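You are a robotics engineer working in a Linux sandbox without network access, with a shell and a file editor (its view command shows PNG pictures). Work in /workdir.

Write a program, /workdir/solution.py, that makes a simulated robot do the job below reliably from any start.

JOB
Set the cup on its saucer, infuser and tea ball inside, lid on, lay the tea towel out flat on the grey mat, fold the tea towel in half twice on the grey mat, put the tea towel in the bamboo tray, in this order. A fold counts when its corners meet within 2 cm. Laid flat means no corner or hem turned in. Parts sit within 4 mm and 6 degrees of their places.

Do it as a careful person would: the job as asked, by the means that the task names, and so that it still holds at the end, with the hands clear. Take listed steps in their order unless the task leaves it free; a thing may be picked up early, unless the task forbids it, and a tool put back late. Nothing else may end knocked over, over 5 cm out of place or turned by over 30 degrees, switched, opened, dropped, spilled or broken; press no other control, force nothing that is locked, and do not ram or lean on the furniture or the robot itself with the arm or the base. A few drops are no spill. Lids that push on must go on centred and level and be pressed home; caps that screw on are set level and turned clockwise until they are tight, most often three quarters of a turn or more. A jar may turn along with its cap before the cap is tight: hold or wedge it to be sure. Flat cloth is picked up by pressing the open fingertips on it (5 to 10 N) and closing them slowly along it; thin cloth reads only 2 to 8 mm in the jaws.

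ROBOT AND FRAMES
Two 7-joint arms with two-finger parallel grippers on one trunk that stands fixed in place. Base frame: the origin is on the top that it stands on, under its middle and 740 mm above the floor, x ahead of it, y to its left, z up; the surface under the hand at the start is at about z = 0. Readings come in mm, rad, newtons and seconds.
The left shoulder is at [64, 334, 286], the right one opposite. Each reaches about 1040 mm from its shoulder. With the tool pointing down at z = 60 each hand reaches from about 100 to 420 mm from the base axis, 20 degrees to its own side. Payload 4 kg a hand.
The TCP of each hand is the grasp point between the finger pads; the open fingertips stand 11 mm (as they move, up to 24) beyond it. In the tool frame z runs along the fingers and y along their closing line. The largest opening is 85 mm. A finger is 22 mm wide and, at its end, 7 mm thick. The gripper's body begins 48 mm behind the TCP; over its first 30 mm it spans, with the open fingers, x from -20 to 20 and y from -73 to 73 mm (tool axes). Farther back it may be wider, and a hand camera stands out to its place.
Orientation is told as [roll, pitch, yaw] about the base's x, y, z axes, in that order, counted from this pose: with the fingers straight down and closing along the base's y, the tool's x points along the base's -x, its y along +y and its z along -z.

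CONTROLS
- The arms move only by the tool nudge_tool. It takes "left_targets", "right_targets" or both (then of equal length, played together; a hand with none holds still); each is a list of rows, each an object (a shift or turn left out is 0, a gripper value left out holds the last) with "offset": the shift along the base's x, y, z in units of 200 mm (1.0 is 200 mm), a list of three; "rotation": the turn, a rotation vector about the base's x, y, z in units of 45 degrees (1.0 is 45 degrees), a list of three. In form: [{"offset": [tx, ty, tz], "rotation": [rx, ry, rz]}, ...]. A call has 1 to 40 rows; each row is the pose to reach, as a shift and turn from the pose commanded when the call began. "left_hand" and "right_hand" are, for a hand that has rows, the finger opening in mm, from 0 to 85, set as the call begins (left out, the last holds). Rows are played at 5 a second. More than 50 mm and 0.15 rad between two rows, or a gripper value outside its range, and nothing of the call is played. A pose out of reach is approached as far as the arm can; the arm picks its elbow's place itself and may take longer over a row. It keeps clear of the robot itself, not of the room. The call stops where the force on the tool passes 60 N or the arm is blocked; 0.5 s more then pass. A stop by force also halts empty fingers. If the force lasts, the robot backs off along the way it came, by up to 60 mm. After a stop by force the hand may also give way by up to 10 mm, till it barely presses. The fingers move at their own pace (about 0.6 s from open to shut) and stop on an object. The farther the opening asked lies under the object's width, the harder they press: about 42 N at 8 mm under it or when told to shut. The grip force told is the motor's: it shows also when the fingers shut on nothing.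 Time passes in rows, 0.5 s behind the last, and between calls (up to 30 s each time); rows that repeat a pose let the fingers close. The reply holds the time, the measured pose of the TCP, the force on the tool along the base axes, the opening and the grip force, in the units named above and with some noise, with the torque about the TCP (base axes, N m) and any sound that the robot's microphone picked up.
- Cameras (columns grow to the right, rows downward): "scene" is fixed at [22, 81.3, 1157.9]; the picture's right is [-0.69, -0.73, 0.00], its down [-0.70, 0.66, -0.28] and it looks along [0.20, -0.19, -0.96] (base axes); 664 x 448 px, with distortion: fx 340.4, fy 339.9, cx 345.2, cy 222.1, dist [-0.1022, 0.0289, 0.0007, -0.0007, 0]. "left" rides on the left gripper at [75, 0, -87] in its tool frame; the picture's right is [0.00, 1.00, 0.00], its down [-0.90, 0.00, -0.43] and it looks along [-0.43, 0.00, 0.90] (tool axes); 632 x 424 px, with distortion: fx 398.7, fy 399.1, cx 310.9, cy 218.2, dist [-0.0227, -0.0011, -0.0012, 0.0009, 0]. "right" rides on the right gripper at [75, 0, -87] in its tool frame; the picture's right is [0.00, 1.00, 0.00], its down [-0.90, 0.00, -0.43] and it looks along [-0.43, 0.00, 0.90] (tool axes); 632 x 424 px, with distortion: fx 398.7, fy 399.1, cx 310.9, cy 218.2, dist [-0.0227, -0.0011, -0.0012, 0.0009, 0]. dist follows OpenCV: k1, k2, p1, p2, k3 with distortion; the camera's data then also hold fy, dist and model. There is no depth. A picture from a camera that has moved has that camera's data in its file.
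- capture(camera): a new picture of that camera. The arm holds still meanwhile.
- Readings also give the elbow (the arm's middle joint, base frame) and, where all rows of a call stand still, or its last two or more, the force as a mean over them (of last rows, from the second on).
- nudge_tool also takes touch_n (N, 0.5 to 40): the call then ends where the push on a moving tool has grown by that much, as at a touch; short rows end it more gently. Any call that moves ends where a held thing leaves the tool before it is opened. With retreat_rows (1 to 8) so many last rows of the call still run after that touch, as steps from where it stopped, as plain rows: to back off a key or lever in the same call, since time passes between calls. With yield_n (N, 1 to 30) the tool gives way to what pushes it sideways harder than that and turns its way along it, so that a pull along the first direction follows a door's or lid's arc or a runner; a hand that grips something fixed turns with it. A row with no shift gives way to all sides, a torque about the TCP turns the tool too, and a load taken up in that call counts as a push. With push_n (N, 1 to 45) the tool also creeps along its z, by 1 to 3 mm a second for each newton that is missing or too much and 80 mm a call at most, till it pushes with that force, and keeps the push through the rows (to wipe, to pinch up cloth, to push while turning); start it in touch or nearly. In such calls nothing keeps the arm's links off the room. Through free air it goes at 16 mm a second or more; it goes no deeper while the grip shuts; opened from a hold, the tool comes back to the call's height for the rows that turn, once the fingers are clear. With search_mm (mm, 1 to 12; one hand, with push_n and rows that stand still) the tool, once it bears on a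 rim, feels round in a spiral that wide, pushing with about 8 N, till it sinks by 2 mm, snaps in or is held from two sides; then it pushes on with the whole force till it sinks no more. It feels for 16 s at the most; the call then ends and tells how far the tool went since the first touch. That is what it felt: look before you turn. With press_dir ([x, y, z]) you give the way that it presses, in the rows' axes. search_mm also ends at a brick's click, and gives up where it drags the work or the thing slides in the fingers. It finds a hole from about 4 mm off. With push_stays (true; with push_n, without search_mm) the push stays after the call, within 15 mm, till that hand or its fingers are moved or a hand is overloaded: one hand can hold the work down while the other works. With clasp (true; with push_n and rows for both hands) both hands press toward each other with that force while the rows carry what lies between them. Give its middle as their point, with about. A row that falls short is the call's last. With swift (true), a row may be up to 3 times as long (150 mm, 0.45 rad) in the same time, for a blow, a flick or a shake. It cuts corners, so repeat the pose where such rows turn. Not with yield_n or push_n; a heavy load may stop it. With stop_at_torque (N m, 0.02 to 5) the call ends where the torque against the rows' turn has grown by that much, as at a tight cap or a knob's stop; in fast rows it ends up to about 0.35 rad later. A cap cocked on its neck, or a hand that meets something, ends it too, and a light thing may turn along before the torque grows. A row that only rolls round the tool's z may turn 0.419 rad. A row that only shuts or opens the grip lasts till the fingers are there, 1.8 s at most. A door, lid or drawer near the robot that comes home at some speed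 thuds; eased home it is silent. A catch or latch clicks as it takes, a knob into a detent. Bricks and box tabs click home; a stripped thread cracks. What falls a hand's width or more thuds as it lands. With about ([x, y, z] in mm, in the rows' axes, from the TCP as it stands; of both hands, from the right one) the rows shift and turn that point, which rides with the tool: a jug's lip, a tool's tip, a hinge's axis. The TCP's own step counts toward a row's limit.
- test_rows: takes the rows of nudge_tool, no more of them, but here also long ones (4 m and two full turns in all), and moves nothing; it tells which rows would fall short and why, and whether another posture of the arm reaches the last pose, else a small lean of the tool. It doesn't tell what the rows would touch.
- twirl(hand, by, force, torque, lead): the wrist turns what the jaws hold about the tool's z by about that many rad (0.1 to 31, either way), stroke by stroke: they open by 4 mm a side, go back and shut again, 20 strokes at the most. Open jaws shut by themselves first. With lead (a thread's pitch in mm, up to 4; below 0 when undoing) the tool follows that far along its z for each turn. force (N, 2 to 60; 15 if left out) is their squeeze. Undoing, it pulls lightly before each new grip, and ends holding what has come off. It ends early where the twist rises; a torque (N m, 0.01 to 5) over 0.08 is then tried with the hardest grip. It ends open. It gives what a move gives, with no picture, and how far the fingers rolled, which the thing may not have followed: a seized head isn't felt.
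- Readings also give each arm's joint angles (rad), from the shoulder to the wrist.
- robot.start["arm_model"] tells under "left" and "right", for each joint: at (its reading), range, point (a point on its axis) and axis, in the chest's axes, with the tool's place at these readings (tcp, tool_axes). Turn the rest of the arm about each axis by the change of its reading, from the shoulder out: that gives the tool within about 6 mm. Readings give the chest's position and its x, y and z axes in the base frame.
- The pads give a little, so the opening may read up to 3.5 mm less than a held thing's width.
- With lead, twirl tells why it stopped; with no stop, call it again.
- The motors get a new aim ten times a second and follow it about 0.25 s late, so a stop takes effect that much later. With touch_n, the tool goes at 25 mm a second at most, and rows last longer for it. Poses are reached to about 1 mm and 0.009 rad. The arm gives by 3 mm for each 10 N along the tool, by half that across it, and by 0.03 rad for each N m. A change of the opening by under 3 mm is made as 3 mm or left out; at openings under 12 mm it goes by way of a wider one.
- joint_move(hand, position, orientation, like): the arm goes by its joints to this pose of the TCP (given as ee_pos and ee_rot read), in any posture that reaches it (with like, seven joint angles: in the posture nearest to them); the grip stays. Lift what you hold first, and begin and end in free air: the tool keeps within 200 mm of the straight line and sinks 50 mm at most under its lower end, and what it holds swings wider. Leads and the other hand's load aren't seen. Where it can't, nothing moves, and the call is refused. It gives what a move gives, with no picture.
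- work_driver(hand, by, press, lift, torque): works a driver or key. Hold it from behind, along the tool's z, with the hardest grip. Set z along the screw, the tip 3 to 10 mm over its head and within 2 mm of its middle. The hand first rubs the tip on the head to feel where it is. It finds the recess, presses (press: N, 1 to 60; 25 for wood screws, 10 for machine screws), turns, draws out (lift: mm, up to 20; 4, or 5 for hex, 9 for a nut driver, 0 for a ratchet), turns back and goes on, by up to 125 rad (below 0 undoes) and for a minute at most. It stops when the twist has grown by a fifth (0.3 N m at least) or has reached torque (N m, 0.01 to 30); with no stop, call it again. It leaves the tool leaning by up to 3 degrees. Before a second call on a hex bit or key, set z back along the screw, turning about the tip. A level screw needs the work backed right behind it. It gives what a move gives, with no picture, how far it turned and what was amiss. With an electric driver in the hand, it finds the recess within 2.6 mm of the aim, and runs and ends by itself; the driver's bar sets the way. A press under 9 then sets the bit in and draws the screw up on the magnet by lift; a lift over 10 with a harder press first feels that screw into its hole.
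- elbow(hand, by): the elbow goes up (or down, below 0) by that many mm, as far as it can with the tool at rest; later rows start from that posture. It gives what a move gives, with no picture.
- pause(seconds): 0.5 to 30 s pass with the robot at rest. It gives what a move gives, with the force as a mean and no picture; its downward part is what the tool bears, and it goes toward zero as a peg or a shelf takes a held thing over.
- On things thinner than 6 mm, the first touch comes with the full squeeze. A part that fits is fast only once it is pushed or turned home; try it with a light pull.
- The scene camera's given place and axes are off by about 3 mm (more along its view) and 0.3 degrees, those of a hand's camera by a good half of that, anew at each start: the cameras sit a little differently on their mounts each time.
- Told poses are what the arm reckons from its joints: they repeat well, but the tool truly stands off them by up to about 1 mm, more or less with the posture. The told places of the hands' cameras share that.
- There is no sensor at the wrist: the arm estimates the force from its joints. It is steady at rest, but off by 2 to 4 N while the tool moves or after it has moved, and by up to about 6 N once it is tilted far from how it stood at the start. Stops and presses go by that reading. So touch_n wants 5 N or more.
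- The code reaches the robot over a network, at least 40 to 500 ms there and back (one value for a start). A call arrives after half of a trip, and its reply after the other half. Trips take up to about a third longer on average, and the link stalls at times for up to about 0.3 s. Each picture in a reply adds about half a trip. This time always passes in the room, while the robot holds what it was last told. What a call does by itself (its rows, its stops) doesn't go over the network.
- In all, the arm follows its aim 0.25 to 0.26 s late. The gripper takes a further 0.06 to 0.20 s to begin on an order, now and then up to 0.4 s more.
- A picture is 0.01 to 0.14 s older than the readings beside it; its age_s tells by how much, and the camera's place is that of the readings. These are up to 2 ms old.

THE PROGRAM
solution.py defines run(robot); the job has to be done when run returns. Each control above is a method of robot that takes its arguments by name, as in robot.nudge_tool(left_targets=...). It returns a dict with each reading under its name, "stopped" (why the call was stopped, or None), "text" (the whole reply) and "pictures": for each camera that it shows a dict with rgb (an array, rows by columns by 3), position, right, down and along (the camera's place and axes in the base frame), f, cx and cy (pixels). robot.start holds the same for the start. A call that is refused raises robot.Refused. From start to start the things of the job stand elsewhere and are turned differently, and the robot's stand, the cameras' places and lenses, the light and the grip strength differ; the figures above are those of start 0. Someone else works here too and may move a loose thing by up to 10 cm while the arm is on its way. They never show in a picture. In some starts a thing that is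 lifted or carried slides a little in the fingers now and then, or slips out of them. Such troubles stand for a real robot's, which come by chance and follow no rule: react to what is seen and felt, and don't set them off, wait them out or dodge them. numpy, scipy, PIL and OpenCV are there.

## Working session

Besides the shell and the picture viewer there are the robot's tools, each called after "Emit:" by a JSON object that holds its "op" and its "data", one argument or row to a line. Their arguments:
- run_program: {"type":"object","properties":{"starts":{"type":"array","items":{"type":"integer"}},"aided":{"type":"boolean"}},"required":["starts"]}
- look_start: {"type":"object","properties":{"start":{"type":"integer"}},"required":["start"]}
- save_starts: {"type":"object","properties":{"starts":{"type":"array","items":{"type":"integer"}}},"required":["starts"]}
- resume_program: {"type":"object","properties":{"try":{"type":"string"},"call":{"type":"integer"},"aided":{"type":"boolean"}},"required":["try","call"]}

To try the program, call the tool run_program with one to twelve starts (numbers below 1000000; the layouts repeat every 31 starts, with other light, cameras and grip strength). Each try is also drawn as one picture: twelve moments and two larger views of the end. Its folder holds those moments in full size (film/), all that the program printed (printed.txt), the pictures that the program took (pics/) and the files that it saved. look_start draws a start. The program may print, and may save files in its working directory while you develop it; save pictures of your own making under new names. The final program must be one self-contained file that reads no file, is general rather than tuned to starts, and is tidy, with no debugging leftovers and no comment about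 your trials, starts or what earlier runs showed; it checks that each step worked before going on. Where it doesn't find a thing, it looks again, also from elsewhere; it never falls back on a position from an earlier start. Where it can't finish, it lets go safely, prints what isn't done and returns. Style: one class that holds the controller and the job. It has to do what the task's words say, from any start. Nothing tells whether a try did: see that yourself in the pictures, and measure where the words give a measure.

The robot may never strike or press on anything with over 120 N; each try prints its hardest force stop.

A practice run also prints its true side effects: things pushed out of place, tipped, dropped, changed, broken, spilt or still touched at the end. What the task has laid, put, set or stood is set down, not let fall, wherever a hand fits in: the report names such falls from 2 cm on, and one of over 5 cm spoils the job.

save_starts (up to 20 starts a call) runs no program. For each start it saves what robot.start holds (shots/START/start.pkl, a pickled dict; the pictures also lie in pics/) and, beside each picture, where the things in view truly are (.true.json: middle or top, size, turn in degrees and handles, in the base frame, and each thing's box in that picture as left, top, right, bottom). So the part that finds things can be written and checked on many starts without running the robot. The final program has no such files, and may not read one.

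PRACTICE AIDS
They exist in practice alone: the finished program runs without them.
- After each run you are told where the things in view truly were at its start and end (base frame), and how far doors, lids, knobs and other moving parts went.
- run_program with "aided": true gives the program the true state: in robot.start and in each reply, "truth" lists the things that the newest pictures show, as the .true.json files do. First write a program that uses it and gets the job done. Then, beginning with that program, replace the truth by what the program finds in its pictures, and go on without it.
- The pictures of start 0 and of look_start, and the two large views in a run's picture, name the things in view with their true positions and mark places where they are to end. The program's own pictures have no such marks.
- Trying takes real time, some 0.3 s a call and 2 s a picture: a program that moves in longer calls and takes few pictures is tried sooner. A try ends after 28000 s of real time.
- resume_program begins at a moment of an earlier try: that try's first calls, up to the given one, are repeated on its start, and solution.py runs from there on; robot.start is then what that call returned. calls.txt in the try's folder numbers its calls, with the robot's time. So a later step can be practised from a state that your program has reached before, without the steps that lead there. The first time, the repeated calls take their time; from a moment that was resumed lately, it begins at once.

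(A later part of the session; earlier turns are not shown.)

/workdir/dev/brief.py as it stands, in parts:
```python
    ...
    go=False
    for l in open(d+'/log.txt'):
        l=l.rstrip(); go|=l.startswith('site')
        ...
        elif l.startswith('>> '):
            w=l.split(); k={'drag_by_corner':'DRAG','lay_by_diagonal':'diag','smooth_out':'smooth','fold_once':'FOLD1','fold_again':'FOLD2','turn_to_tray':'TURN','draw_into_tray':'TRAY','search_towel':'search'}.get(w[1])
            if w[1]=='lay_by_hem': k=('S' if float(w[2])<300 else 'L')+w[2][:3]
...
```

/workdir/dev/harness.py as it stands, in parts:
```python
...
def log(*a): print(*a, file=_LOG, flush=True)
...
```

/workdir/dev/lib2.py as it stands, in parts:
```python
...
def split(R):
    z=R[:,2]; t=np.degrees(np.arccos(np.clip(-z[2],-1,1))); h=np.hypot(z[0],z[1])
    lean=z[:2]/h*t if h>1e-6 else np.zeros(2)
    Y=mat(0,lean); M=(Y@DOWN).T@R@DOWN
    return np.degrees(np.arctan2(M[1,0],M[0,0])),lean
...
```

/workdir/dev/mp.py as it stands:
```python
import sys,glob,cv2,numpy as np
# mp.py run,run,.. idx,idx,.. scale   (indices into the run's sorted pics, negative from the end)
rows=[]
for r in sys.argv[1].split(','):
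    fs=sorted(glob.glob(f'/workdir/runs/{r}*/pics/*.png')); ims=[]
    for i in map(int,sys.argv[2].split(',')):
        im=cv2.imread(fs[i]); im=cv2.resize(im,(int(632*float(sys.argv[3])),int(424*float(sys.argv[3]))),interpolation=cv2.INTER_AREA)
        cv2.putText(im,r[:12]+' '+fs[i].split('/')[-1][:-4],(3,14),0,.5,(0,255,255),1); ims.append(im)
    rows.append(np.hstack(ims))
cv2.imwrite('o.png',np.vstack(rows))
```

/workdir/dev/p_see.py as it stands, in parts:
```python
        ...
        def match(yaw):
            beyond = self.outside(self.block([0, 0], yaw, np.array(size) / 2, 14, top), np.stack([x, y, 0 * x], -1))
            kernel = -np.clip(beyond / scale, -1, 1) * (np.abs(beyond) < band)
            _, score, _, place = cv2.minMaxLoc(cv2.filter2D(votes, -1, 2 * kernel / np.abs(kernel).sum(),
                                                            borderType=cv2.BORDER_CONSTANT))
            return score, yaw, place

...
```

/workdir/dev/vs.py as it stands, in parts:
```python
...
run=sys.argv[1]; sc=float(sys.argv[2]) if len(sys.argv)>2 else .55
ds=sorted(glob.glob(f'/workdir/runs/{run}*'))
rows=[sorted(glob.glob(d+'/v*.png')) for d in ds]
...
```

```bash
cd /workdir/dev; cat > stage.py <<'E'
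import sys,glob,re,cv2,numpy as np
# stage.py run stages cols scale [starts]: top views seen just before each TRUE line of those stages
run=sys.argv[1]; stages=sys.argv[2].split(','); cols=int(sys.argv[3]); sc=float(sys.argv[4]); only=sys.argv[5].split(',') if len(sys.argv)>5 else None; ims=[]
for d in sorted(glob.glob(f'/workdir/runs/{run}*')):
    st=d.split('start')[-1]
    if only and st not in only: continue
    for l in open(d+'/log.txt'):
        w=l.split()
        if w and w[0]=='seen': k=int(w[1])
        if w and w[0]=='TRUE' and w[1] in stages:
            im=cv2.imread(glob.glob(f'{d}/v{k:02d}_*.png')[0]); h=im.shape[0]
            im=cv2.warpAffine(im,cv2.getRotationMatrix2D((h/2,h/2),45,1),(h,h))
            m=100 if 'fold_once' in stages else 140
            im=im[140:-140,m:-m]
            im=cv2.resize(im,None,fx=sc,fy=sc,interpolation=cv2.INTER_CUBIC); cv2.putText(im,f'{st}:{k} {w[1][:6]} {w[3]}',(3,16),0,.55,(0,255,255),2); ims.append(im)
while len(ims)%cols: ims.append(ims[0]*0)
cv2.imwrite('o.png',np.vstack([np.hstack(ims[i:i+cols]) for i in range(0,len(ims),cols)]))
E
python3 stage.py 100 turn_to_tray,draw_into_tray 6 1.2; sed -n '/>> draw_into_tray/,/TRUE draw/p' ../runs/100_start153/log.txt | cut -c1-200;  sed -n '/>> pinch/,$p' ../runs/092_start1/log.txt | cut -c1-200
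```

```text
>> draw_into_tray
>> pinch 62.0
#232 t=546.6  R[470.4 181.9 148.7] tw205 [-0. -0.] w62.5 F[-1  1  1] E[402. -64. 667.]
#233 t=548.1  R[469.4 181.5  12.3] tw206 [0. 0.] w62.5 F[0 1 2] E[441.  17. 612.]
#234 t=550.1  R[471.2 182.2  -2.5] tw205 [0. 0.] w62.8 F[0 0 2] E[446.  28. 603.] stopped in row 5 (right hand): the force on the tool changed by as much as was asked; the 
#235 t=553.5  R[470.4 184.    4.3] tw206 [-0. -0.] w4.0 F[-1  1  8] E[446.  22. 606.]
#236 t=558.8  R[725.3 176.5  11.8] tw230 [0. 0.] w3.2 F[-2  3  2] E[571. -22. 534.]
#237 t=560.3  R[726.3 176.5  10.6] tw230 [0. 0.] w3.2 F[0 2 1] E[571. -21. 533.] stopped in row 3 (right hand): the force on the tool changed by as much as was asked; the 
#238 t=562.0  R[726.1 176.4   8.5] tw230 [0. 0.] w25.2 F[0 1 0] E[572. -20. 532.]
#239 t=563.6  R[726.7 176.7   5.1] tw230 [0. 0.] w45.2 F[-1  1  3] E[573. -21. 529.]
#240 t=565.1  R[726.4 176.7   0.8] tw230 [0. 0.] w62.5 F[0 0 1] E[575. -19. 527.]
#241 t=566.2  R[726.3 176.8   0.4] tw230 [0. 0.] w62.5 F[0 0 2] E[575. -19. 527.]
#242 t=567.6  R[725.7 176.4  60.4] tw230 [0. 0.] w62.5 F[-1  0 -2] E[557. -33. 556.]
#243 t=569.0  L[144.9 463.2 240.2] tw180 [-0. -0.] w85.1 F[0 0 0] R[725.6 176.9 160.8] tw230 [0. 0.] w62.5 F[-1  1  0] E[529. -49. 591.]
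#244 t=570.6  L[144.9 463.2 240.2] tw180 [-0. -0.] w85.1 F[ 0  0 -1] R[661.7 206.  239.7] tw223 [-12.   0.] w85.1 F[0 0 1] E[ 472. -103.  648.]
#245 cap right [[564, 241, 25], [600, 285, 5], [613, 289, 20], [560, 218, 30]] 0.27 32.0
   seen 19 whole True area 0.245 []
   fold size [209.6 170.6] fill 0.741 at [643.5 192.3   0. ] az -59.1
   TRUE draw_into_tray spread 90 [[45, 22, -30, -37], [-14, -16, 9, 20], [30, 25, 5, 20]] 0.27 32.0
```

View /workdir/dev/o.png

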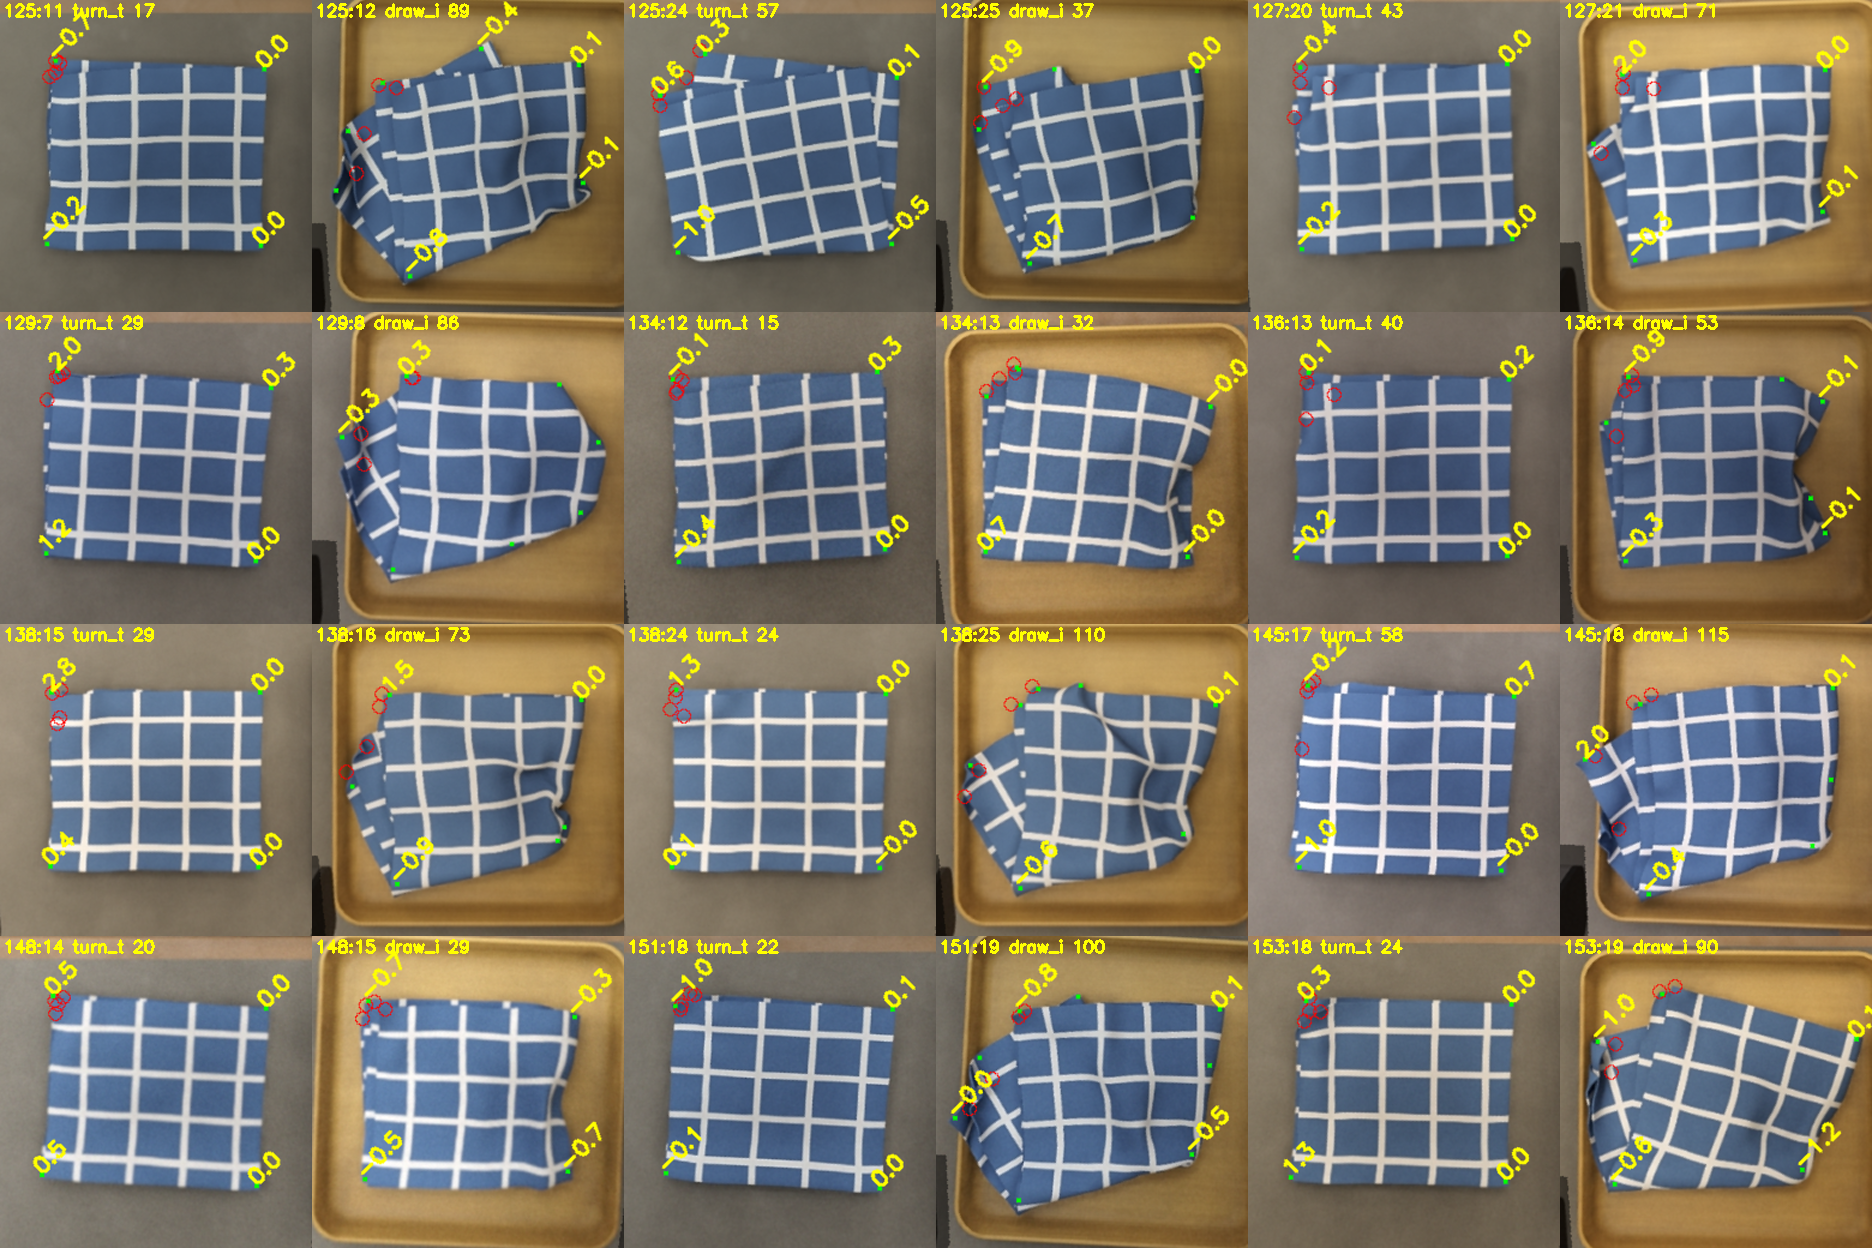

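```bash
cd /workdir/dev; for d in ../runs/100_start*; do awk -v d=${d##*start} '/>> draw_into_tray/{k=0;on=1} on&&/^#/{k++; if(k<=6 && /stopped/ && !z){z=$0; getline; print d, substr(z,1,60), "|", substr($0,1,70)}} /TRUE draw/{print "      ->",$4; on=0; z=""}' $d/log.txt; done; for r in $(ls -d ../runs/06[7-9]* ../runs/07[0-9]* ../runs/08[4-9]* ../runs/09[0-2]* | grep start1$); do echo "== $r"; cut -c1-200 $r/printed.txt | (head -2; echo ...; tail -1); done
```

```text
125 #162 t=308.3  R[493.2 188.8  -2.5] tw209 [-0.  0.] w62.0 F[0 | #163 t=311.2  R[493.3 189.9   3.3] tw209 [-0.  0.] w8.4 F[0 1 8] E[476
      -> 89
125 #281 t=568.8  R[504.9 192.5  -2.5] tw211 [-0. -0.] w62.3 F[0 | #282 t=574.6  R[504.4 193.    3.4] tw211 [-0.  0.] w7.1 F[0 2 8] E[451
      -> 37
127 #261 t=538.3  R[509.3 182.6  -3.2] tw214 [-0.  0.] w61.9 F[- | #262 t=541.2  R[509.1 184.    2.4] tw214 [-0.  0.] w7.6 F[-4  1  8] E[
      -> 71
129 #139 t=276.8  R[494.9 188.3  -2.4] tw208 [-0. -0.] w62.0 F[2 | #140 t=279.2  R[493.4 190.9   3. ] tw207 [-1.  0.] w10.3 F[1 3 8] E[46
      -> 86
134 #160 t=306.1  R[478.6 178.7  -2.4] tw211 [-0.  0.] w62.4 F[0 | #161 t=308.2  R[479.8 178.6   3.4] tw211 [-1.  0.] w6.0 F[1 0 6] E[456
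      -> 32
136 #184 t=364.2  R[479.6 175.3  -2.2] tw208 [0. 0.] w62.5 F[0 2 | #185 t=370.0  R[478.9 177.8   3.4] tw208 [-0. -0.] w7.5 F[-1  4  8] E[
      -> 53
138 #201 t=440.1  R[492.3 171.8  -2.5] tw210 [0. 0.] w62.1 F[-3  | #202 t=443.0  R[491.4 174.3   2.8] tw210 [-0.  0.] w4.1 F[-4  2  9] E[
      -> 73
138 #288 t=646.3  R[493.3 171.4  -2.5] tw210 [0. 0.] w62.3 F[-2  | #289 t=652.3  R[493.2 173.    3. ] tw210 [-0.  0.] w3.5 F[-1  1  8] E[
      -> 110
145 #225 t=517.9  R[531.2 181.5  -2.4] tw211 [-0. -0.] w62.4 F[2 | #226 t=520.8  R[531.7 183.5   3.1] tw211 [-0.  0.] w9.2 F[2 1 9] E[470
      -> 115
148 #193 t=447.8  R[425.2 249.3  -2.4] tw195 [-0.  0.] w62.3 F[  | #194 t=450.5  R[425.7 250.3   3.8] tw195 [-0.  0.] w7.6 F[ 1 -1  9] E[
      -> 29
151 #231 t=549.9  R[455.7 191.6  -2.4] tw202 [ 0. -0.] w62.4 F[  | #232 t=552.3  R[454.7 193.3   5.7] tw202 [-0. -0.] w8.8 F[-1  0 10] E[
      -> 100
153 #234 t=550.1  R[471.2 182.2  -2.5] tw205 [0. 0.] w62.8 F[0 0 | #235 t=553.5  R[470.4 184.    4.3] tw206 [-0. -0.] w4.0 F[-1  1  8] E[
      -> 90
== ../runs/067_start1
variant {}
([[277, 239, 2], [517, 238, 1], [521, 235, 1], [279, 239, 1]], 0.35, 104.0)
...
== ../runs/068_start1
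variant {}
EXC = s.frame(stack)
...
== ../runs/069_start1
variant {}
w 10.4 ([[410, 280, 1], [408, 279, 5], [419, 276, 10], [416, 279, 3]], 0.25, 19.0)
...
== ../runs/070_start1
variant ('to_tray', {'inside': 22, 'W': 62})
w 3.2 ([[404, 279, 1], [402, 279, 5], [414, 275, 8], [409, 278, 3]], 0.22, 30.0)
...
== ../runs/071_start1
variant ('by_apex', {})
w 4.0 ([[404, 263, 1], [403, 263, 5], [414, 259, 9], [410, 262, 3]], 0.24, 20.0) 223.79341210945
...
== ../runs/072_start1
variant ('to_tray', {'inside': 22, 'W': 62})
w 3.2 ([[403, 281, 1], [400, 281, 5], [414, 278, 8], [409, 280, 2]], 0.23, 32.0)
...
== ../runs/073_start1
variant ('to_tray', {'inside': 17, 'W': 52, 'off': 15})
w 4.5 ([[405, 284, 1], [397, 284, 5], [415, 281, 10], [411, 282, 3]], 0.24, 38.0)
...
== ../runs/074_start1
variant ('by_middle', {})
w 10.9 ([[414, 278, 1], [407, 274, 6], [417, 272, 4], [414, 276, 3]], 0.18, 35.0)
...
== ../runs/075_start1
variant ('by_middle', {'turn': 90})
w 6.7 ([[407, 247, 1], [409, 246, 7], [419, 245, 9], [412, 247, 3]], 0.14, 44.0)
...
== ../runs/076_start1
variant ('by_two', {})
w 7.2 ([[413, 274, 2], [411, 269, 6], [421, 267, 8], [417, 273, 3]], 0.24, 32.0)
...
== ../runs/077_start1
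None
([[363, 122, 2], [365, 122, 6], [355, 124, 11], [359, 122, 3]], 0.27, 15.0)
...
== ../runs/078_start1
variant ('tow', {'inside': 12, 'W': 44})
w 10.4 ([[373, 123, 1], [378, 124, 6], [365, 127, 10], [368, 125, 3]], 0.25, 19.0)
...
== ../runs/079_start1
variant ('tow_apex', {})
None
...
== ../runs/084_start1
([[420, 280, 1], [419, 280, 5], [431, 276, 9], [425, 279, 3]], 0.27, 16.0)
variant {}
...
== ../runs/085_start1
([[420, 280, 1], [419, 280, 5], [431, 276, 9], [425, 279, 3]], 0.27, 16.0)
variant {'inside': 14, 'W': 46, 'off': 15}
...
== ../runs/086_start1
variant {'off': -10}
w 6.1 ([[373, 117, 2], [385, 115, 4], [366, 119, 9], [368, 117, 3]], 0.24, 27.0)
...
== ../runs/087_start1
variant {'W': 38, 'off': -10, 'inside': 5, 'z': 70, 'pitch': 20}
w 2.9 ([[373, 117, 1], [385, 117, 5], [364, 118, 8], [368, 117, 3]], 0.25, 31.0)
...
== ../runs/089_start1
([[420, 280, 1], [419, 280, 5], [431, 276, 9], [425, 279, 3]], 0.27, 16.0)
variant {}
...
== ../runs/090_start1
([[420, 280, 1], [419, 280, 5], [431, 276, 9], [425, 279, 3]], 0.27, 16.0)
variant {}
...
== ../runs/091_start1
([[420, 280, 1], [419, 280, 5], [431, 276, 9], [425, 279, 3]], 0.27, 16.0)
variant {}
...
== ../runs/092_start1
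variant {}
([[420, 280, 1], [419, 280, 5], [431, 276, 9], [425, 279, 3]], 0.27, 16.0)
...
```

```bash
cd /workdir/dev; ls -t x*.py | head -20; cat x8.py x7.py x6.py 2>/dev/null | head -120
```

```text
xx.py
xc.py
xb.py
xa.py
x9.py
x8.py
x7.py
xlib2.py
x6.py
x5.py
x4.py
x1.py
x3.py
xlib.py
x2.py
def tow(s, stack, inside=7, W=46, z=85, end=70, off=0, pitch=0, path=None):
    middle, across, along, size = s.frame(stack); way=s.tray_way()
    yaw=s.azimuth(across)+180
    pose = s.table_pose("right", s.edge_middle(stack,across) - inside*across+off*along, yaw,0)
    s.pinch({"right": pose}, W); print('w',s.width('right'),cs(s)); s.capture('right')
    def course(*places):
        return [s.make_pose("right", s.tray["centre"] + ahead * way + off*along+height * UP, yaw+s.wrapped(s.azimuth(way)-s.azimuth(across)),p) for ahead, height,p in places]
    s.go({'left':s.view_pose('left',s.tray['centre']-130*way+40*UP,s.azimuth(way)-75,330,45)},opening=85)
    s.carry({"right": course((-175,z*.7,pitch),(-140, z,pitch))}, step=15); print(cs(s)); s.capture('left')
    s.carry({"right": course((-60, z,pitch))}, step=15); print(cs(s)); s.capture('left')
    s.carry({"right": course((0, 40,pitch), (end-20, 14,0),(end,12,0))}, step=15); print(cs(s)); s.capture('right')
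    s.move({'right':s.shifted(s.pose('right'),-15*UP)},step=4,touch_n=5,rigid=True); s.grip(['right'],W+10,hold=2,push_n=4)
    s.let_go(["right"], W+10)
    t = s.look_at_towel("right", s.tray["centre"], s.azimuth(way) - 90, 370, 14)
    print(spread3(s),s.frame(t)[3],s.things['tea towel']['top_z'],s.outside(s.tray,t['outline']).max())
def experiment(s):
    greys(s)
    t=s.see_towel(s.capture('right'),s.site_point(40,70),10)
    tow(s,t,**variant([dict(off=-10),dict(W=38,off=-10,inside=5,z=70,pitch=20)]))
def finish(s,way,yaw):
    t = s.look_at_towel("right", s.tray["centre"], yaw, 370, 14)
    print(spread3(s),s.frame(t)[3],s.things['tea towel']['top_z'],s.outside(s.tray,t['outline']).max())
def to_tray(s, stack, inside=10, W=40, off=0, end=55):
    middle, across, along, size = s.frame(stack)
    back = stack["outline"][np.abs((stack["outline"] - middle) @ along - off) < 20]
    spine = middle + ((back - middle) @ across).min() * across+off*along
    pose = s.pinch_poses("right", spine + inside*across, across, W)
    pose = [p for p in pose if s.heading(p[3])@along<0][0]
    s.pinch({"right": pose}, W); print('w',s.width('right'),cs(s)); s.capture('right')
    way = s.heading(s.azimuth(s.along) + (s.tray["yaw"] - s.azimuth(s.along) + 45) % 90 - 45)
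    def course(*places):
        return [s.make_pose("right", s.tray["centre"] + ahead * way - off*np.cross(UP,way)+height * UP, s.azimuth(way) + 90) for ahead, height in places]
    s.carry({"right": [s.shifted(pose, 100 * UP + 40 * across), s.shifted(pose, 190 * UP + 110 * across)] + course((-220, 190))}, step=30, hold=2); print(cs(s)); s.capture('right')
    s.carry({"right": course((-170, 130), (-70, 110), (end-35, 50), (end, 22), (end, 10))}, step=20); print(cs(s)); s.capture('right')
    s.let_go(["right"], 40)
    finish(s,way,s.azimuth(way) + 90)
def experiment(s):
    greys(s)
    t=s.see_towel(s.capture('right'),s.site_point(-40,70),10)
    f,k=variant([('to_tray',dict(inside=22,W=62)),('to_tray',dict(inside=17,W=52,off=15))]); globals()[f](s,t,**k)
def by_middle(s, stack, turn=0, W=85, du=0, dv=0):
    middle, across, along, size = s.frame(stack)
    d=s.heading(s.azimuth(across)+turn); p=middle+du*across+dv*along
    pose = min(s.pinch_poses("right", p, d, W),key=lambda p:abs(s.twist('right',p)-180))
    s.go({'left':s.rest_pose('left'),'right':s.shifted(pose,150*UP)},opening=W); s.go({'right':s.shifted(pose,12*UP)}); s.holding.add('right')
    s.move({'right': s.shifted(pose, -25 * UP)}, step=5, rigid=True, touch_n=6); s.grip(['right'], 0, hold=1, push_n=8)
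    print('w',s.width('right'),cs(s)); s.capture('right')
    a = s.heading(s.azimuth(s.across) + (s.tray["yaw"] - s.azimuth(s.across) + 45) % 90 - 45); yaw=pose[3]+s.wrapped(s.azimuth(a)-s.azimuth(across))
    goal=np.r_[s.tray['centre']+du*a+dv*np.cross(UP,a),yaw,0,0]
    s.carry({'right':s.shifted(pose,100*UP)},step=20,hold=2); print(cs(s)); s.capture('right')
    s.carry({'right':[s.shifted(goal,100*UP),s.shifted(goal,18*UP)]},step=25)
    s.move({'right':goal},step=4,touch_n=5,rigid=True); print(cs(s)); s.capture('right')
    for w in (30,55,72,W): s.grip(['right'],w,hold=1,push_n=6)
    print(cs(s)); s.let_go(['right'],W)
    finish(s,a,s.azimuth(a) - 90)
def experiment(s):
    greys(s)
    t=s.see_towel(s.capture('right'),s.site_point(-40,70),10)
    f,k=variant([('by_middle',dict()),('by_middle',dict(turn=90))]); globals()[f](s,t,**k)
def by_two(s, stack, W=46, inside=18, near=22, far=38, spread=18):
    middle, across, along, size = s.frame(stack)
    def spine(off):
        back = stack["outline"][np.abs((stack["outline"] - middle) @ along - off) < 12]
        return middle + (((back - middle) @ across).min()+inside) * across+off*along
    yaw=s.azimuth(across)+180; a,b=near-size[1]/2,size[1]/2-far
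    right=s.table_pose('right',spine(a),yaw,0); left=s.table_pose('left',spine(b),yaw,-15)
    s.pinch({'right':right},W); print('w',s.width('right'),cs(s)); s.capture('right')
    right=s.pose('right')+[0,0,8,0,0,-25]; s.go({'right':right},rigid=True); print('room',s.between_hands((left,right),W))
    s.pinch({'left':left},W); print('w',s.width('left'),cs(s)); s.capture('left')
    way = s.heading(s.azimuth(-s.along) + (s.tray["yaw"] - s.azimuth(-s.along) + 45) % 90 - 45)
    def pair(c,way,pitch,half=(b-a-W+6)/2):
        side=np.cross(UP,way); y=yaw+s.wrapped(s.azimuth(way)-yaw)
        return {'left':np.r_[c-half*side,y,pitch,spread],'right':np.r_[c+half*side,y,pitch,-spread]}
    c=(s.pose('left')[:3]+s.pose('right')[:3])/2; half=s.gap(s.pose('left'),s.pose('right'))/2; print('half',half)
    def path(*ps): return {h:[pair(*p,half=half)[h] for p in ps] for h in HANDS}
    T=s.tray['centre']; off=(a+b)/2*-np.cross(UP,way)
    s.carry(path((c+90*UP+30*across,-across,-15),(c+185*UP+110*across,-across,-15)),step=25,hold=2); print(cs(s)); s.capture('left')
    mid=s.heading(s.azimuth(way)-45)
    s.carry(path(((c+T)/2+100*across+195*UP,mid,-15),(T+off-70*way+195*UP,way,-15)),step=30,hold=3); print(cs(s)); s.capture('left')
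    s.carry(path(*[(T+off+d*way+z*UP,way,p) for d,z,p in ((-65,150,-15),(-40,118,-15),(20,75,-15),(58,25,-15),(62,10,-15))]),step=18); print(cs(s)); s.capture('left')
    s.let_go(HANDS,36)
    finish(s,way,225)
def experiment(s):
    greys(s)
    t=s.see_towel(s.capture('right'),s.site_point(-40,70),10)
    f,k=variant([('by_two',dict())]); globals()[f](s,t,**k)
def slide(s,stack,goal,turn):
    middle, across, along, size = s.frame(stack)
    pose=s.table_pose('right',middle,s.azimuth(across)+180,0)
    s.go({'left':s.rest_pose('left'),'right':s.shifted(pose,150*UP)},opening=85); s.go({'right':s.shifted(pose,5*UP)}); s.holding.add('right')
    s.move({'right': s.shifted(pose, -25 * UP)}, step=5, rigid=True, touch_n=5); p=s.pose('right')
    print(s.move({'right':[p+[0,0,0,turn,0,0],np.r_[goal[:2],p[2],p[3]+turn,0,0]]},step=20,rigid=True,push_n=5)); print(cs(s)); s.capture('right')
    s.holding.clear(); s.go({'right':s.raised('right',60)})
def tow(s, stack, inside=7, W=32, z=48, end=70):
    middle, across, along, size = s.frame(stack)
    back = stack["outline"][np.abs((stack["outline"] - middle) @ along) < 20]
    spine = middle + ((back - middle) @ across).max() * across
    pose = [p for p in s.pinch_poses("right", spine - inside*across, across, W) if s.heading(p[3])@along<0][0]
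    s.pinch({"right": pose}, W); print('w',s.width('right'),cs(s)); s.capture('right')
    way = s.heading(s.azimuth(s.across) + (s.tray["yaw"] - s.azimuth(s.across) + 45) % 90 - 45)
    def course(*places):
        return [s.make_pose("right", s.tray["centre"] + ahead * way + height * UP, s.azimuth(way) - 90) for ahead, height in places]
    s.carry({"right": course((-140, z), (-70, z))}, step=15); print(cs(s)); s.capture('right')
    s.carry({"right": course((-10, 25), (end, 12))}, step=15); print(cs(s)); s.capture('right')
    s.let_go(["right"], 26)
    finish(s,way,s.azimuth(way) - 90)
def experiment(s):
    greys(s)
    t=s.see_towel(s.capture('right'),s.site_point(-40,70),10)
    goal=s.tray['centre']-250*s.across; slide(s,t,goal,180)
    t=s.look_at_towel('right',goal,225,380,10)
    tow(s,t)
def tow_apex(s, stack, inside=14, W=46, z=48):
    a = s.heading(s.azimuth(s.across) + (s.tray["yaw"] - s.azimuth(s.across) + 45) % 90 - 45); b=np.cross(UP,a); way=s.unit(150*a+180*b)
    goal=s.tray['centre']-300*way
    middle, across, along, size = s.frame(stack)
    pose=s.table_pose('right',middle,s.azimuth(across)+180,0)
    s.go({'right':s.shifted(pose,100*UP)},opening=85); s.go({'right':s.shifted(pose,5*UP)}); s.holding.add('right')
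    s.move({'right': s.shifted(pose, -25 * UP)}, step=5, rigid=True, touch_n=5); p=s.pose('right')
    mid=middle+((goal-middle)@b)*b
```

```bash
cd /workdir/runs; for r in 069 070 071 072 073 074 075 076 077 078 079 084 085 086 087 089 090 091 092; do echo "== $r $(head -3 ${r}_start1/printed.txt | grep -m1 variant)  | $(grep -m1 '^w ' ${r}_start1/printed.txt | cut -c1-8) | $(tail -1 ${r}_start1/printed.txt | cut -c1-170)"; done; cd ../dev; python3 mp.py 069,070,071,072,073 -1 0.6; cp o.png a.png; python3 mp.py 074,075,076,077,078 -1 0.6; cp o.png b.png;  python3 mp.py 079,084,085,091,092 -1 0.6; python3 -c "
import cv2,numpy as np
cv2.imwrite('o.png',np.hstack([cv2.imread(f) for f in ('a.png','b.png','o.png')]))"
```

```text
== 069 variant {}  | w 10.4 ( | ('spread 129 3d 129', [[624, 269, 5], [658, 289, 15], [513, 203, 1], [510, 163, 2]]) [280.8 155.2] 49.0 53.612115669861595
== 070 variant ('to_tray', {'inside': 22, 'W': 62})  | w 3.2 ([ | ('spread 52 3d 52', [[624, 284, 7], [676, 283, 5], [648, 287, 5], [629, 285, 5]]) [161.8 179.3] 36.0 -16.44435814908539
== 071 variant ('by_apex', {})  | w 4.0 ([ | ('spread 59 3d 59', [[595, 178, 6], [628, 160, 7], [636, 136, 8], [602, 161, 5]]) [200.7 167.8] 28.0 -7.077828500123772
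== 072 variant ('to_tray', {'inside': 22, 'W': 62})  | w 3.2 ([ | ('spread 52 3d 52', [[718, 130, 5], [767, 150, 10], [756, 138, 7], [756, 128, 5]]) [166.9 150.8] 35.0 -32.46893251623921
== 073 variant ('to_tray', {'inside': 17, 'W': 52, 'off': 15})  | w 4.5 ([ | ('spread 28 3d 29', [[786, 142, 6], [774, 157, 13], [779, 147, 12], [784, 131, 8]]) [179.9 154. ] 40.0 -22.101147609133477
== 074 variant ('by_middle', {})  | w 10.9 ( | ('spread 85 3d 85', [[493, 275, 3], [750, 218, 5], [541, 271, 1], [460, 244, 1]]) [255.1 182.6] 45.0 100.64378092581796
== 075 variant ('by_middle', {'turn': 90})  | w 6.7 ([ | ('spread 55 3d 55', [[748, 201, 5], [742, 256, 5], [752, 256, 5], [750, 212, 5]]) [152.3 146.1] 60.0 -41.53533550112144
== 076 variant ('by_two', {})  | w 7.2 ([ | ('spread 113 3d 113', [[622, 248, 5], [626, 242, 7], [718, 308, 5], [704, 269, 15]]) [181.  218.9] 41.0 -1.1358820413723265
== 077   |  | 
== 078 variant ('tow', {'inside': 12, 'W': 44})  | w 10.4 ( | ('spread 20 3d 20', [[618, 122, 6], [634, 117, 10], [615, 122, 15], [616, 121, 7]]) [149.9 178. ] 26.0 -24.723915358607243
== 079 variant ('tow_apex', {})  | w 2.4 ([ | ('spread 22 3d 24', [[653, 98, 6], [651, 117, 11], [641, 116, 14], [646, 102, 10]]) [153.9 185.3] 30.0 -13.46008692641199
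== 084 variant {}  | w 9.9 ([ | ('spread 34 3d 34', [[523, 284, 1], [723, 245, 5], [711, 240, 10], [556, 278, 2]]) [256.9 187. ] 31.0 51.97430293071679
== 085 variant {'inside': 14, 'W': 46, 'off': 15}  | w 2.9 ([ | ('spread 4 3d 5', [[500, 295, 3], [775, 284, 8], [779, 283, 5], [500, 292, 1]]) [274.7 188. ] 31.0 66.24111175280669
== 086 variant {'off': -10}  | w 6.1 ([ | ('spread 39 3d 39', [[612, 136, 5], [641, 109, 5], [606, 124, 13], [607, 127, 8]]) [156.2 166.3] 39.0 -27.642627409351547
== 087 variant {'W': 38, 'off': -10, 'inside': 5, 'z': 70, 'pitch': 20}  | w 2.9 ([ | ('spread 56 3d 56', [[612, 151, 5], [655, 115, 5], [610, 103, 10], [610, 124, 5]]) [156.3 167.9] 45.0 -21.14227416800513
== 089 variant {}  | w 10.9 4 | ('spread 128 3d 128', [[494, 295, 1], [700, 293, 5], [572, 301, 1], [486, 274, 1]]) [245.8 184.2] 46.0 91.91333298399994
== 090 variant {}  | w 4.0 2. | ([[437, 279, 2], [555, 279, 49], [559, 279, 50], [445, 270, 2]], 0.33, 72.0)
== 091 variant {}  | w 6.4 4. | ('spread 57 3d 57', [[683, 154, 5], [740, 148, 5], [706, 143, 5], [686, 148, 5]]) [159.6 151.5] 47.0 -15.342253410382682
== 092 variant {}  | w 7.7 3. | ('spread 9 3d 12', [[585, 269, 6], [587, 269, 11], [588, 278, 14], [588, 275, 7]]) [174.3 154.1] 23.0 -18.149979277418723
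```

View /workdir/dev/o.png

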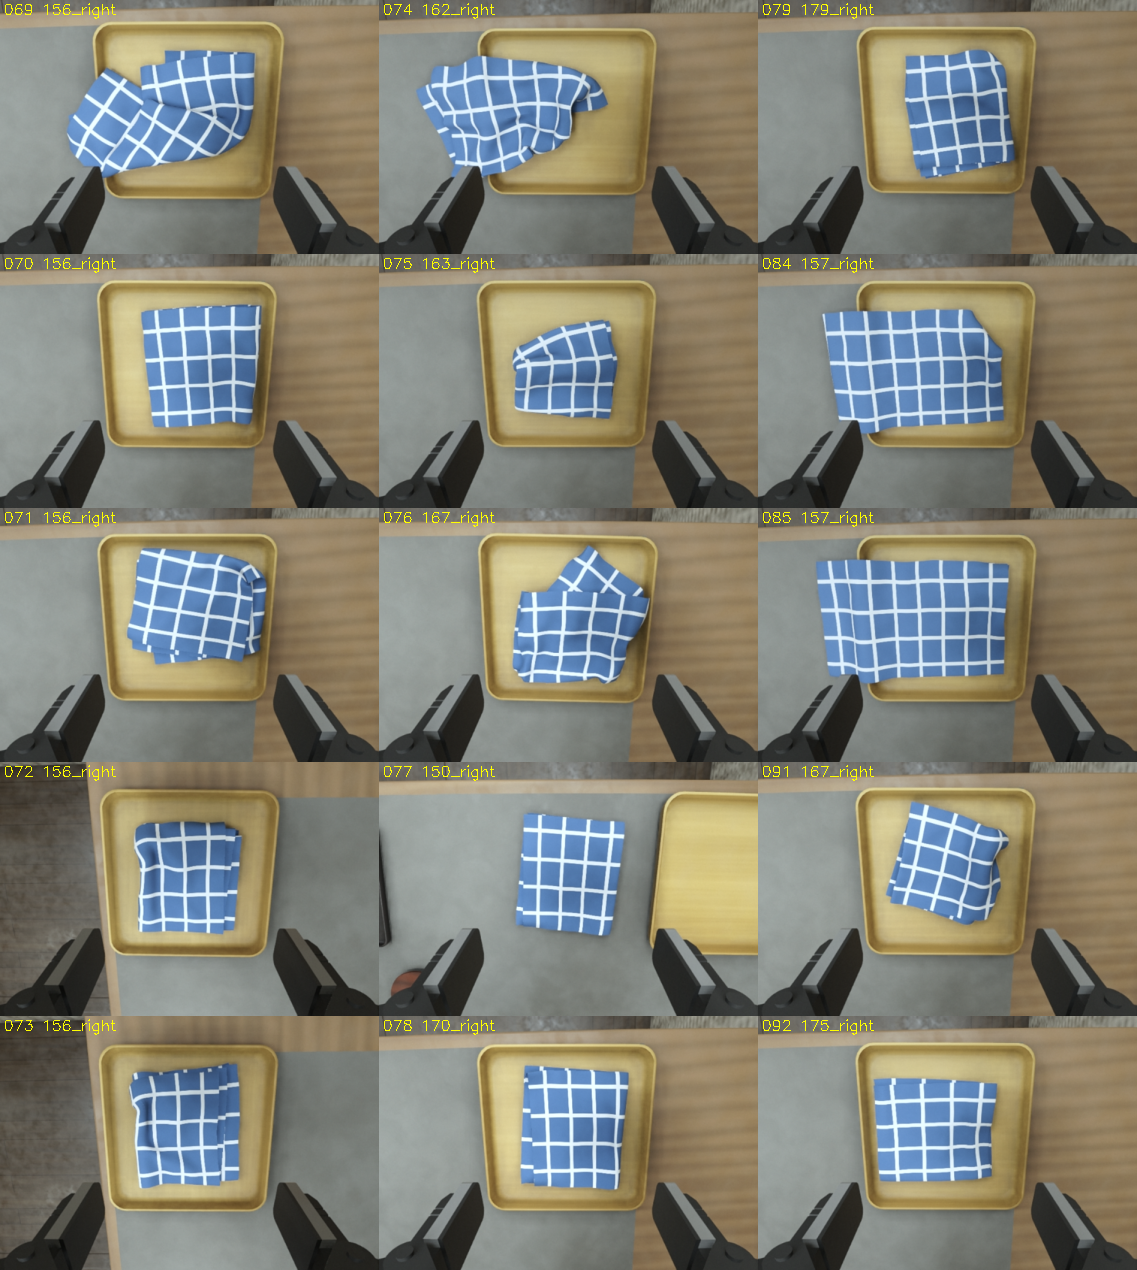

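```bash
cd /workdir/dev; cat > curl.py <<'E'
import sys,glob,re,ast,numpy as np
for d in sorted(glob.glob(f'/workdir/runs/{sys.argv[1]}*')):
    L=open(d+'/log.txt').read().split('\n'); cap=None
    for l in L:
        m=re.match(r'#(\d+) cap \w+ (\[\[.*\]\])',l)
        if m: cap=np.array(ast.literal_eval(m[2]))
        if 'FLAT? True' in l:
            c=cap; mid=c.mean(0); k=[int(np.argmax((c-mid)[:,:2]@s)) for s in ([-1,1],[-1,-1],[1,-1],[1,1])]
            out=f"{d.split('start')[-1]:4} flat z(FL,NL,NR,FR) {c[k,2]} short {l.split(']')[-1].split()} "
        if 'TRUE fold_once' in l: out+=f" | sheet z {cap[k,2]} du {cap[k[0],0]-cap[k[1],0]},{cap[k[3],0]-cap[k[2],0]}"
        if 'TRUE fold_again' in l: print(out,'| stack',l.split('spread')[1])
E
python3 curl.py 100; python3 curl.py 083; python3 - <<'E'
import cv2,numpy as np
ims=[cv2.imread(f'/workdir/shots/{k}/pics/000_scene.png') for k in (0,3,7,12,24,30)]
cv2.imwrite('/workdir/dev/o.png',np.vstack([np.hstack(ims[:3]),np.hstack(ims[3:])]))
E
```

```text
125  flat z(FL,NL,NR,FR) [ 2 15 15 10] short ['7/15', '4/15', '0/10', '3/2']  | sheet z [ 4  1  1 11] du -1,-6 | stack  16 [[8, -5, -6, 3], [-4, 3, 0, 1], [1, 1, 1, 15]] 0.27 18.0
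125  flat z(FL,NL,NR,FR) [1 1 8 1] short ['0/1', '-3/8', '2/1', '2/1']  | sheet z [3 1 1 2] du 3,-1 | stack  56 [[-4, -27, 11, 19], [9, 19, -14, -13], [1, 1, 3, 3]] 0.29 20.0
127  flat z(FL,NL,NR,FR) [16 17 17  1] short ['22/17', '11/17', '13/1', '9/16']  | sheet z [28  1  1  6] du 18,-17 | stack  43 [[24, -5, -18, -2], [-10, -5, -6, 20], [1, 14, 10, 19]] 0.26 24.0
129  flat z(FL,NL,NR,FR) [2 1 1 1] short ['0/1', '-2/1', '2/1', '4/2']  | sheet z [ 7  5 11 14] du 3,2 | stack  29 [[16, -4, -7, -4], [-7, -1, 5, 2], [1, 1, 15, 14]] 0.26 19.0
134  flat z(FL,NL,NR,FR) [ 1 15 18  1] short ['3/15', '6/18', '-1/1', '-3/1']  | sheet z [2 1 1 5] du -2,-7 | stack  15 [[7, -4, -7, 4], [-1, 3, -2, 0], [3, 2, 2, 10]] 0.26 16.0
136  flat z(FL,NL,NR,FR) [1 1 7 1] short ['2/1', '-4/7', '-2/1', '3/1']  | sheet z [2 1 2 3] du 1,-4 | stack  42 [[24, 2, -18, -8], [-5, 16, -5, -5], [3, 1, 4, 5]] 0.26 20.0
138  flat z(FL,NL,NR,FR) [ 8 20 14  1] short ['11/20', '13/14', '3/1', '2/8']  | sheet z [14  1  4  6] du 7,4 | stack  29 [[11, 15, -14, -12], [2, 0, 3, -5], [7, 15, 13, 23]] 0.26 25.0
138  flat z(FL,NL,NR,FR) [11 19 15  1] short ['11/19', '5/15', '7/1', '9/11']  | sheet z [14  1  1  1] du 16,4 | stack  26 [[7, 10, -11, -6], [-5, 6, 0, -1], [1, 17, 19, 23]] 0.26 26.0
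145  flat z(FL,NL,NR,FR) [ 1  9 19  4] short ['0/9', '13/19', '-2/4', '3/1']  | sheet z [5 1 1 9] du 6,1 | stack  62 [[43, -15, -18, -10], [0, -1, 4, -2], [8, 4, 2, 21]] 0.26 24.0
148  flat z(FL,NL,NR,FR) [ 8 18 15 10] short ['16/18', '6/15', '3/10', '6/8']  | sheet z [11  1  1 14] du 3,-4 | stack  19 [[9, -2, -6, -1], [-2, -2, 4, 0], [1, 5, 7, 18]] 0.26 18.0
151  flat z(FL,NL,NR,FR) [18 24 15 10] short ['9/24', '16/15', '2/10', '8/18']  | sheet z [22  6  1 18] du 12,-3 | stack  25 [[9, -5, -7, 3], [-5, 2, 6, -4], [1, 7, 8, 25]] 0.26 25.0
153  flat z(FL,NL,NR,FR) [ 1 15 15  1] short ['9/15', '7/15', '2/1', '0/1']  | sheet z [1 1 1 3] du 6,0 | stack  27 [[11, 1, -11, -1], [-7, 8, -2, 0], [12, 18, 14, 35]] 0.26 35.0
20   flat z(FL,NL,NR,FR) [1 1 9 1] short ['-3/1', '-1/9', '1/1', '6/1']  | sheet z [1 8 1 2] du -5,-5 | stack  25 [[2, -6, -5, 9], [13, -1, -1, -10], [1, 1, 3, 10]] 0.26 35.0
25   flat z(FL,NL,NR,FR) [ 1 17 16  9] short ['0/17', '6/16', '0/9', '0/1']  | sheet z [5 1 1 9] du 7,2 | stack  27 [[16, -7, -7, -3], [-5, -1, 5, 1], [1, 4, 6, 19]] 0.26 20.0
31   flat z(FL,NL,NR,FR) [ 1 18 20  1] short ['6/18', '7/20', '7/1', '2/1']  | sheet z [1 1 1 5] du -6,-22 | stack  33 [[-2, -5, -12, 18], [-7, -2, -2, 11], [3, 3, 1, 6]] 0.26 18.0
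33   flat z(FL,NL,NR,FR) [ 1 25 16  1] short ['12/25', '7/16', '3/1', '6/1']  | sheet z [1 1 1 2] du -7,-8 | stack  36 [[15, 1, -15, -1], [16, -8, -3, -5], [6, 1, 7, 4]] 0.27 20.0
44   flat z(FL,NL,NR,FR) [12  7 16  7] short ['-6/7', '5/16', '7/7', '6/12']  | sheet z [15  2  1 10] du 10,3 | stack  19 [[6, -8, -1, 2], [0, 8, -4, -4], [1, 1, 3, 12]] 0.27 18.0
61   flat z(FL,NL,NR,FR) [ 1 16 16 11] short ['10/16', '0/16', '4/11', '0/1']  | sheet z [ 2  1  1 15] du 9,1 | stack  25 [[14, -9, -10, 6], [-4, 4, 1, 0], [8, 10, 12, 28]] 0.26 28.0
```

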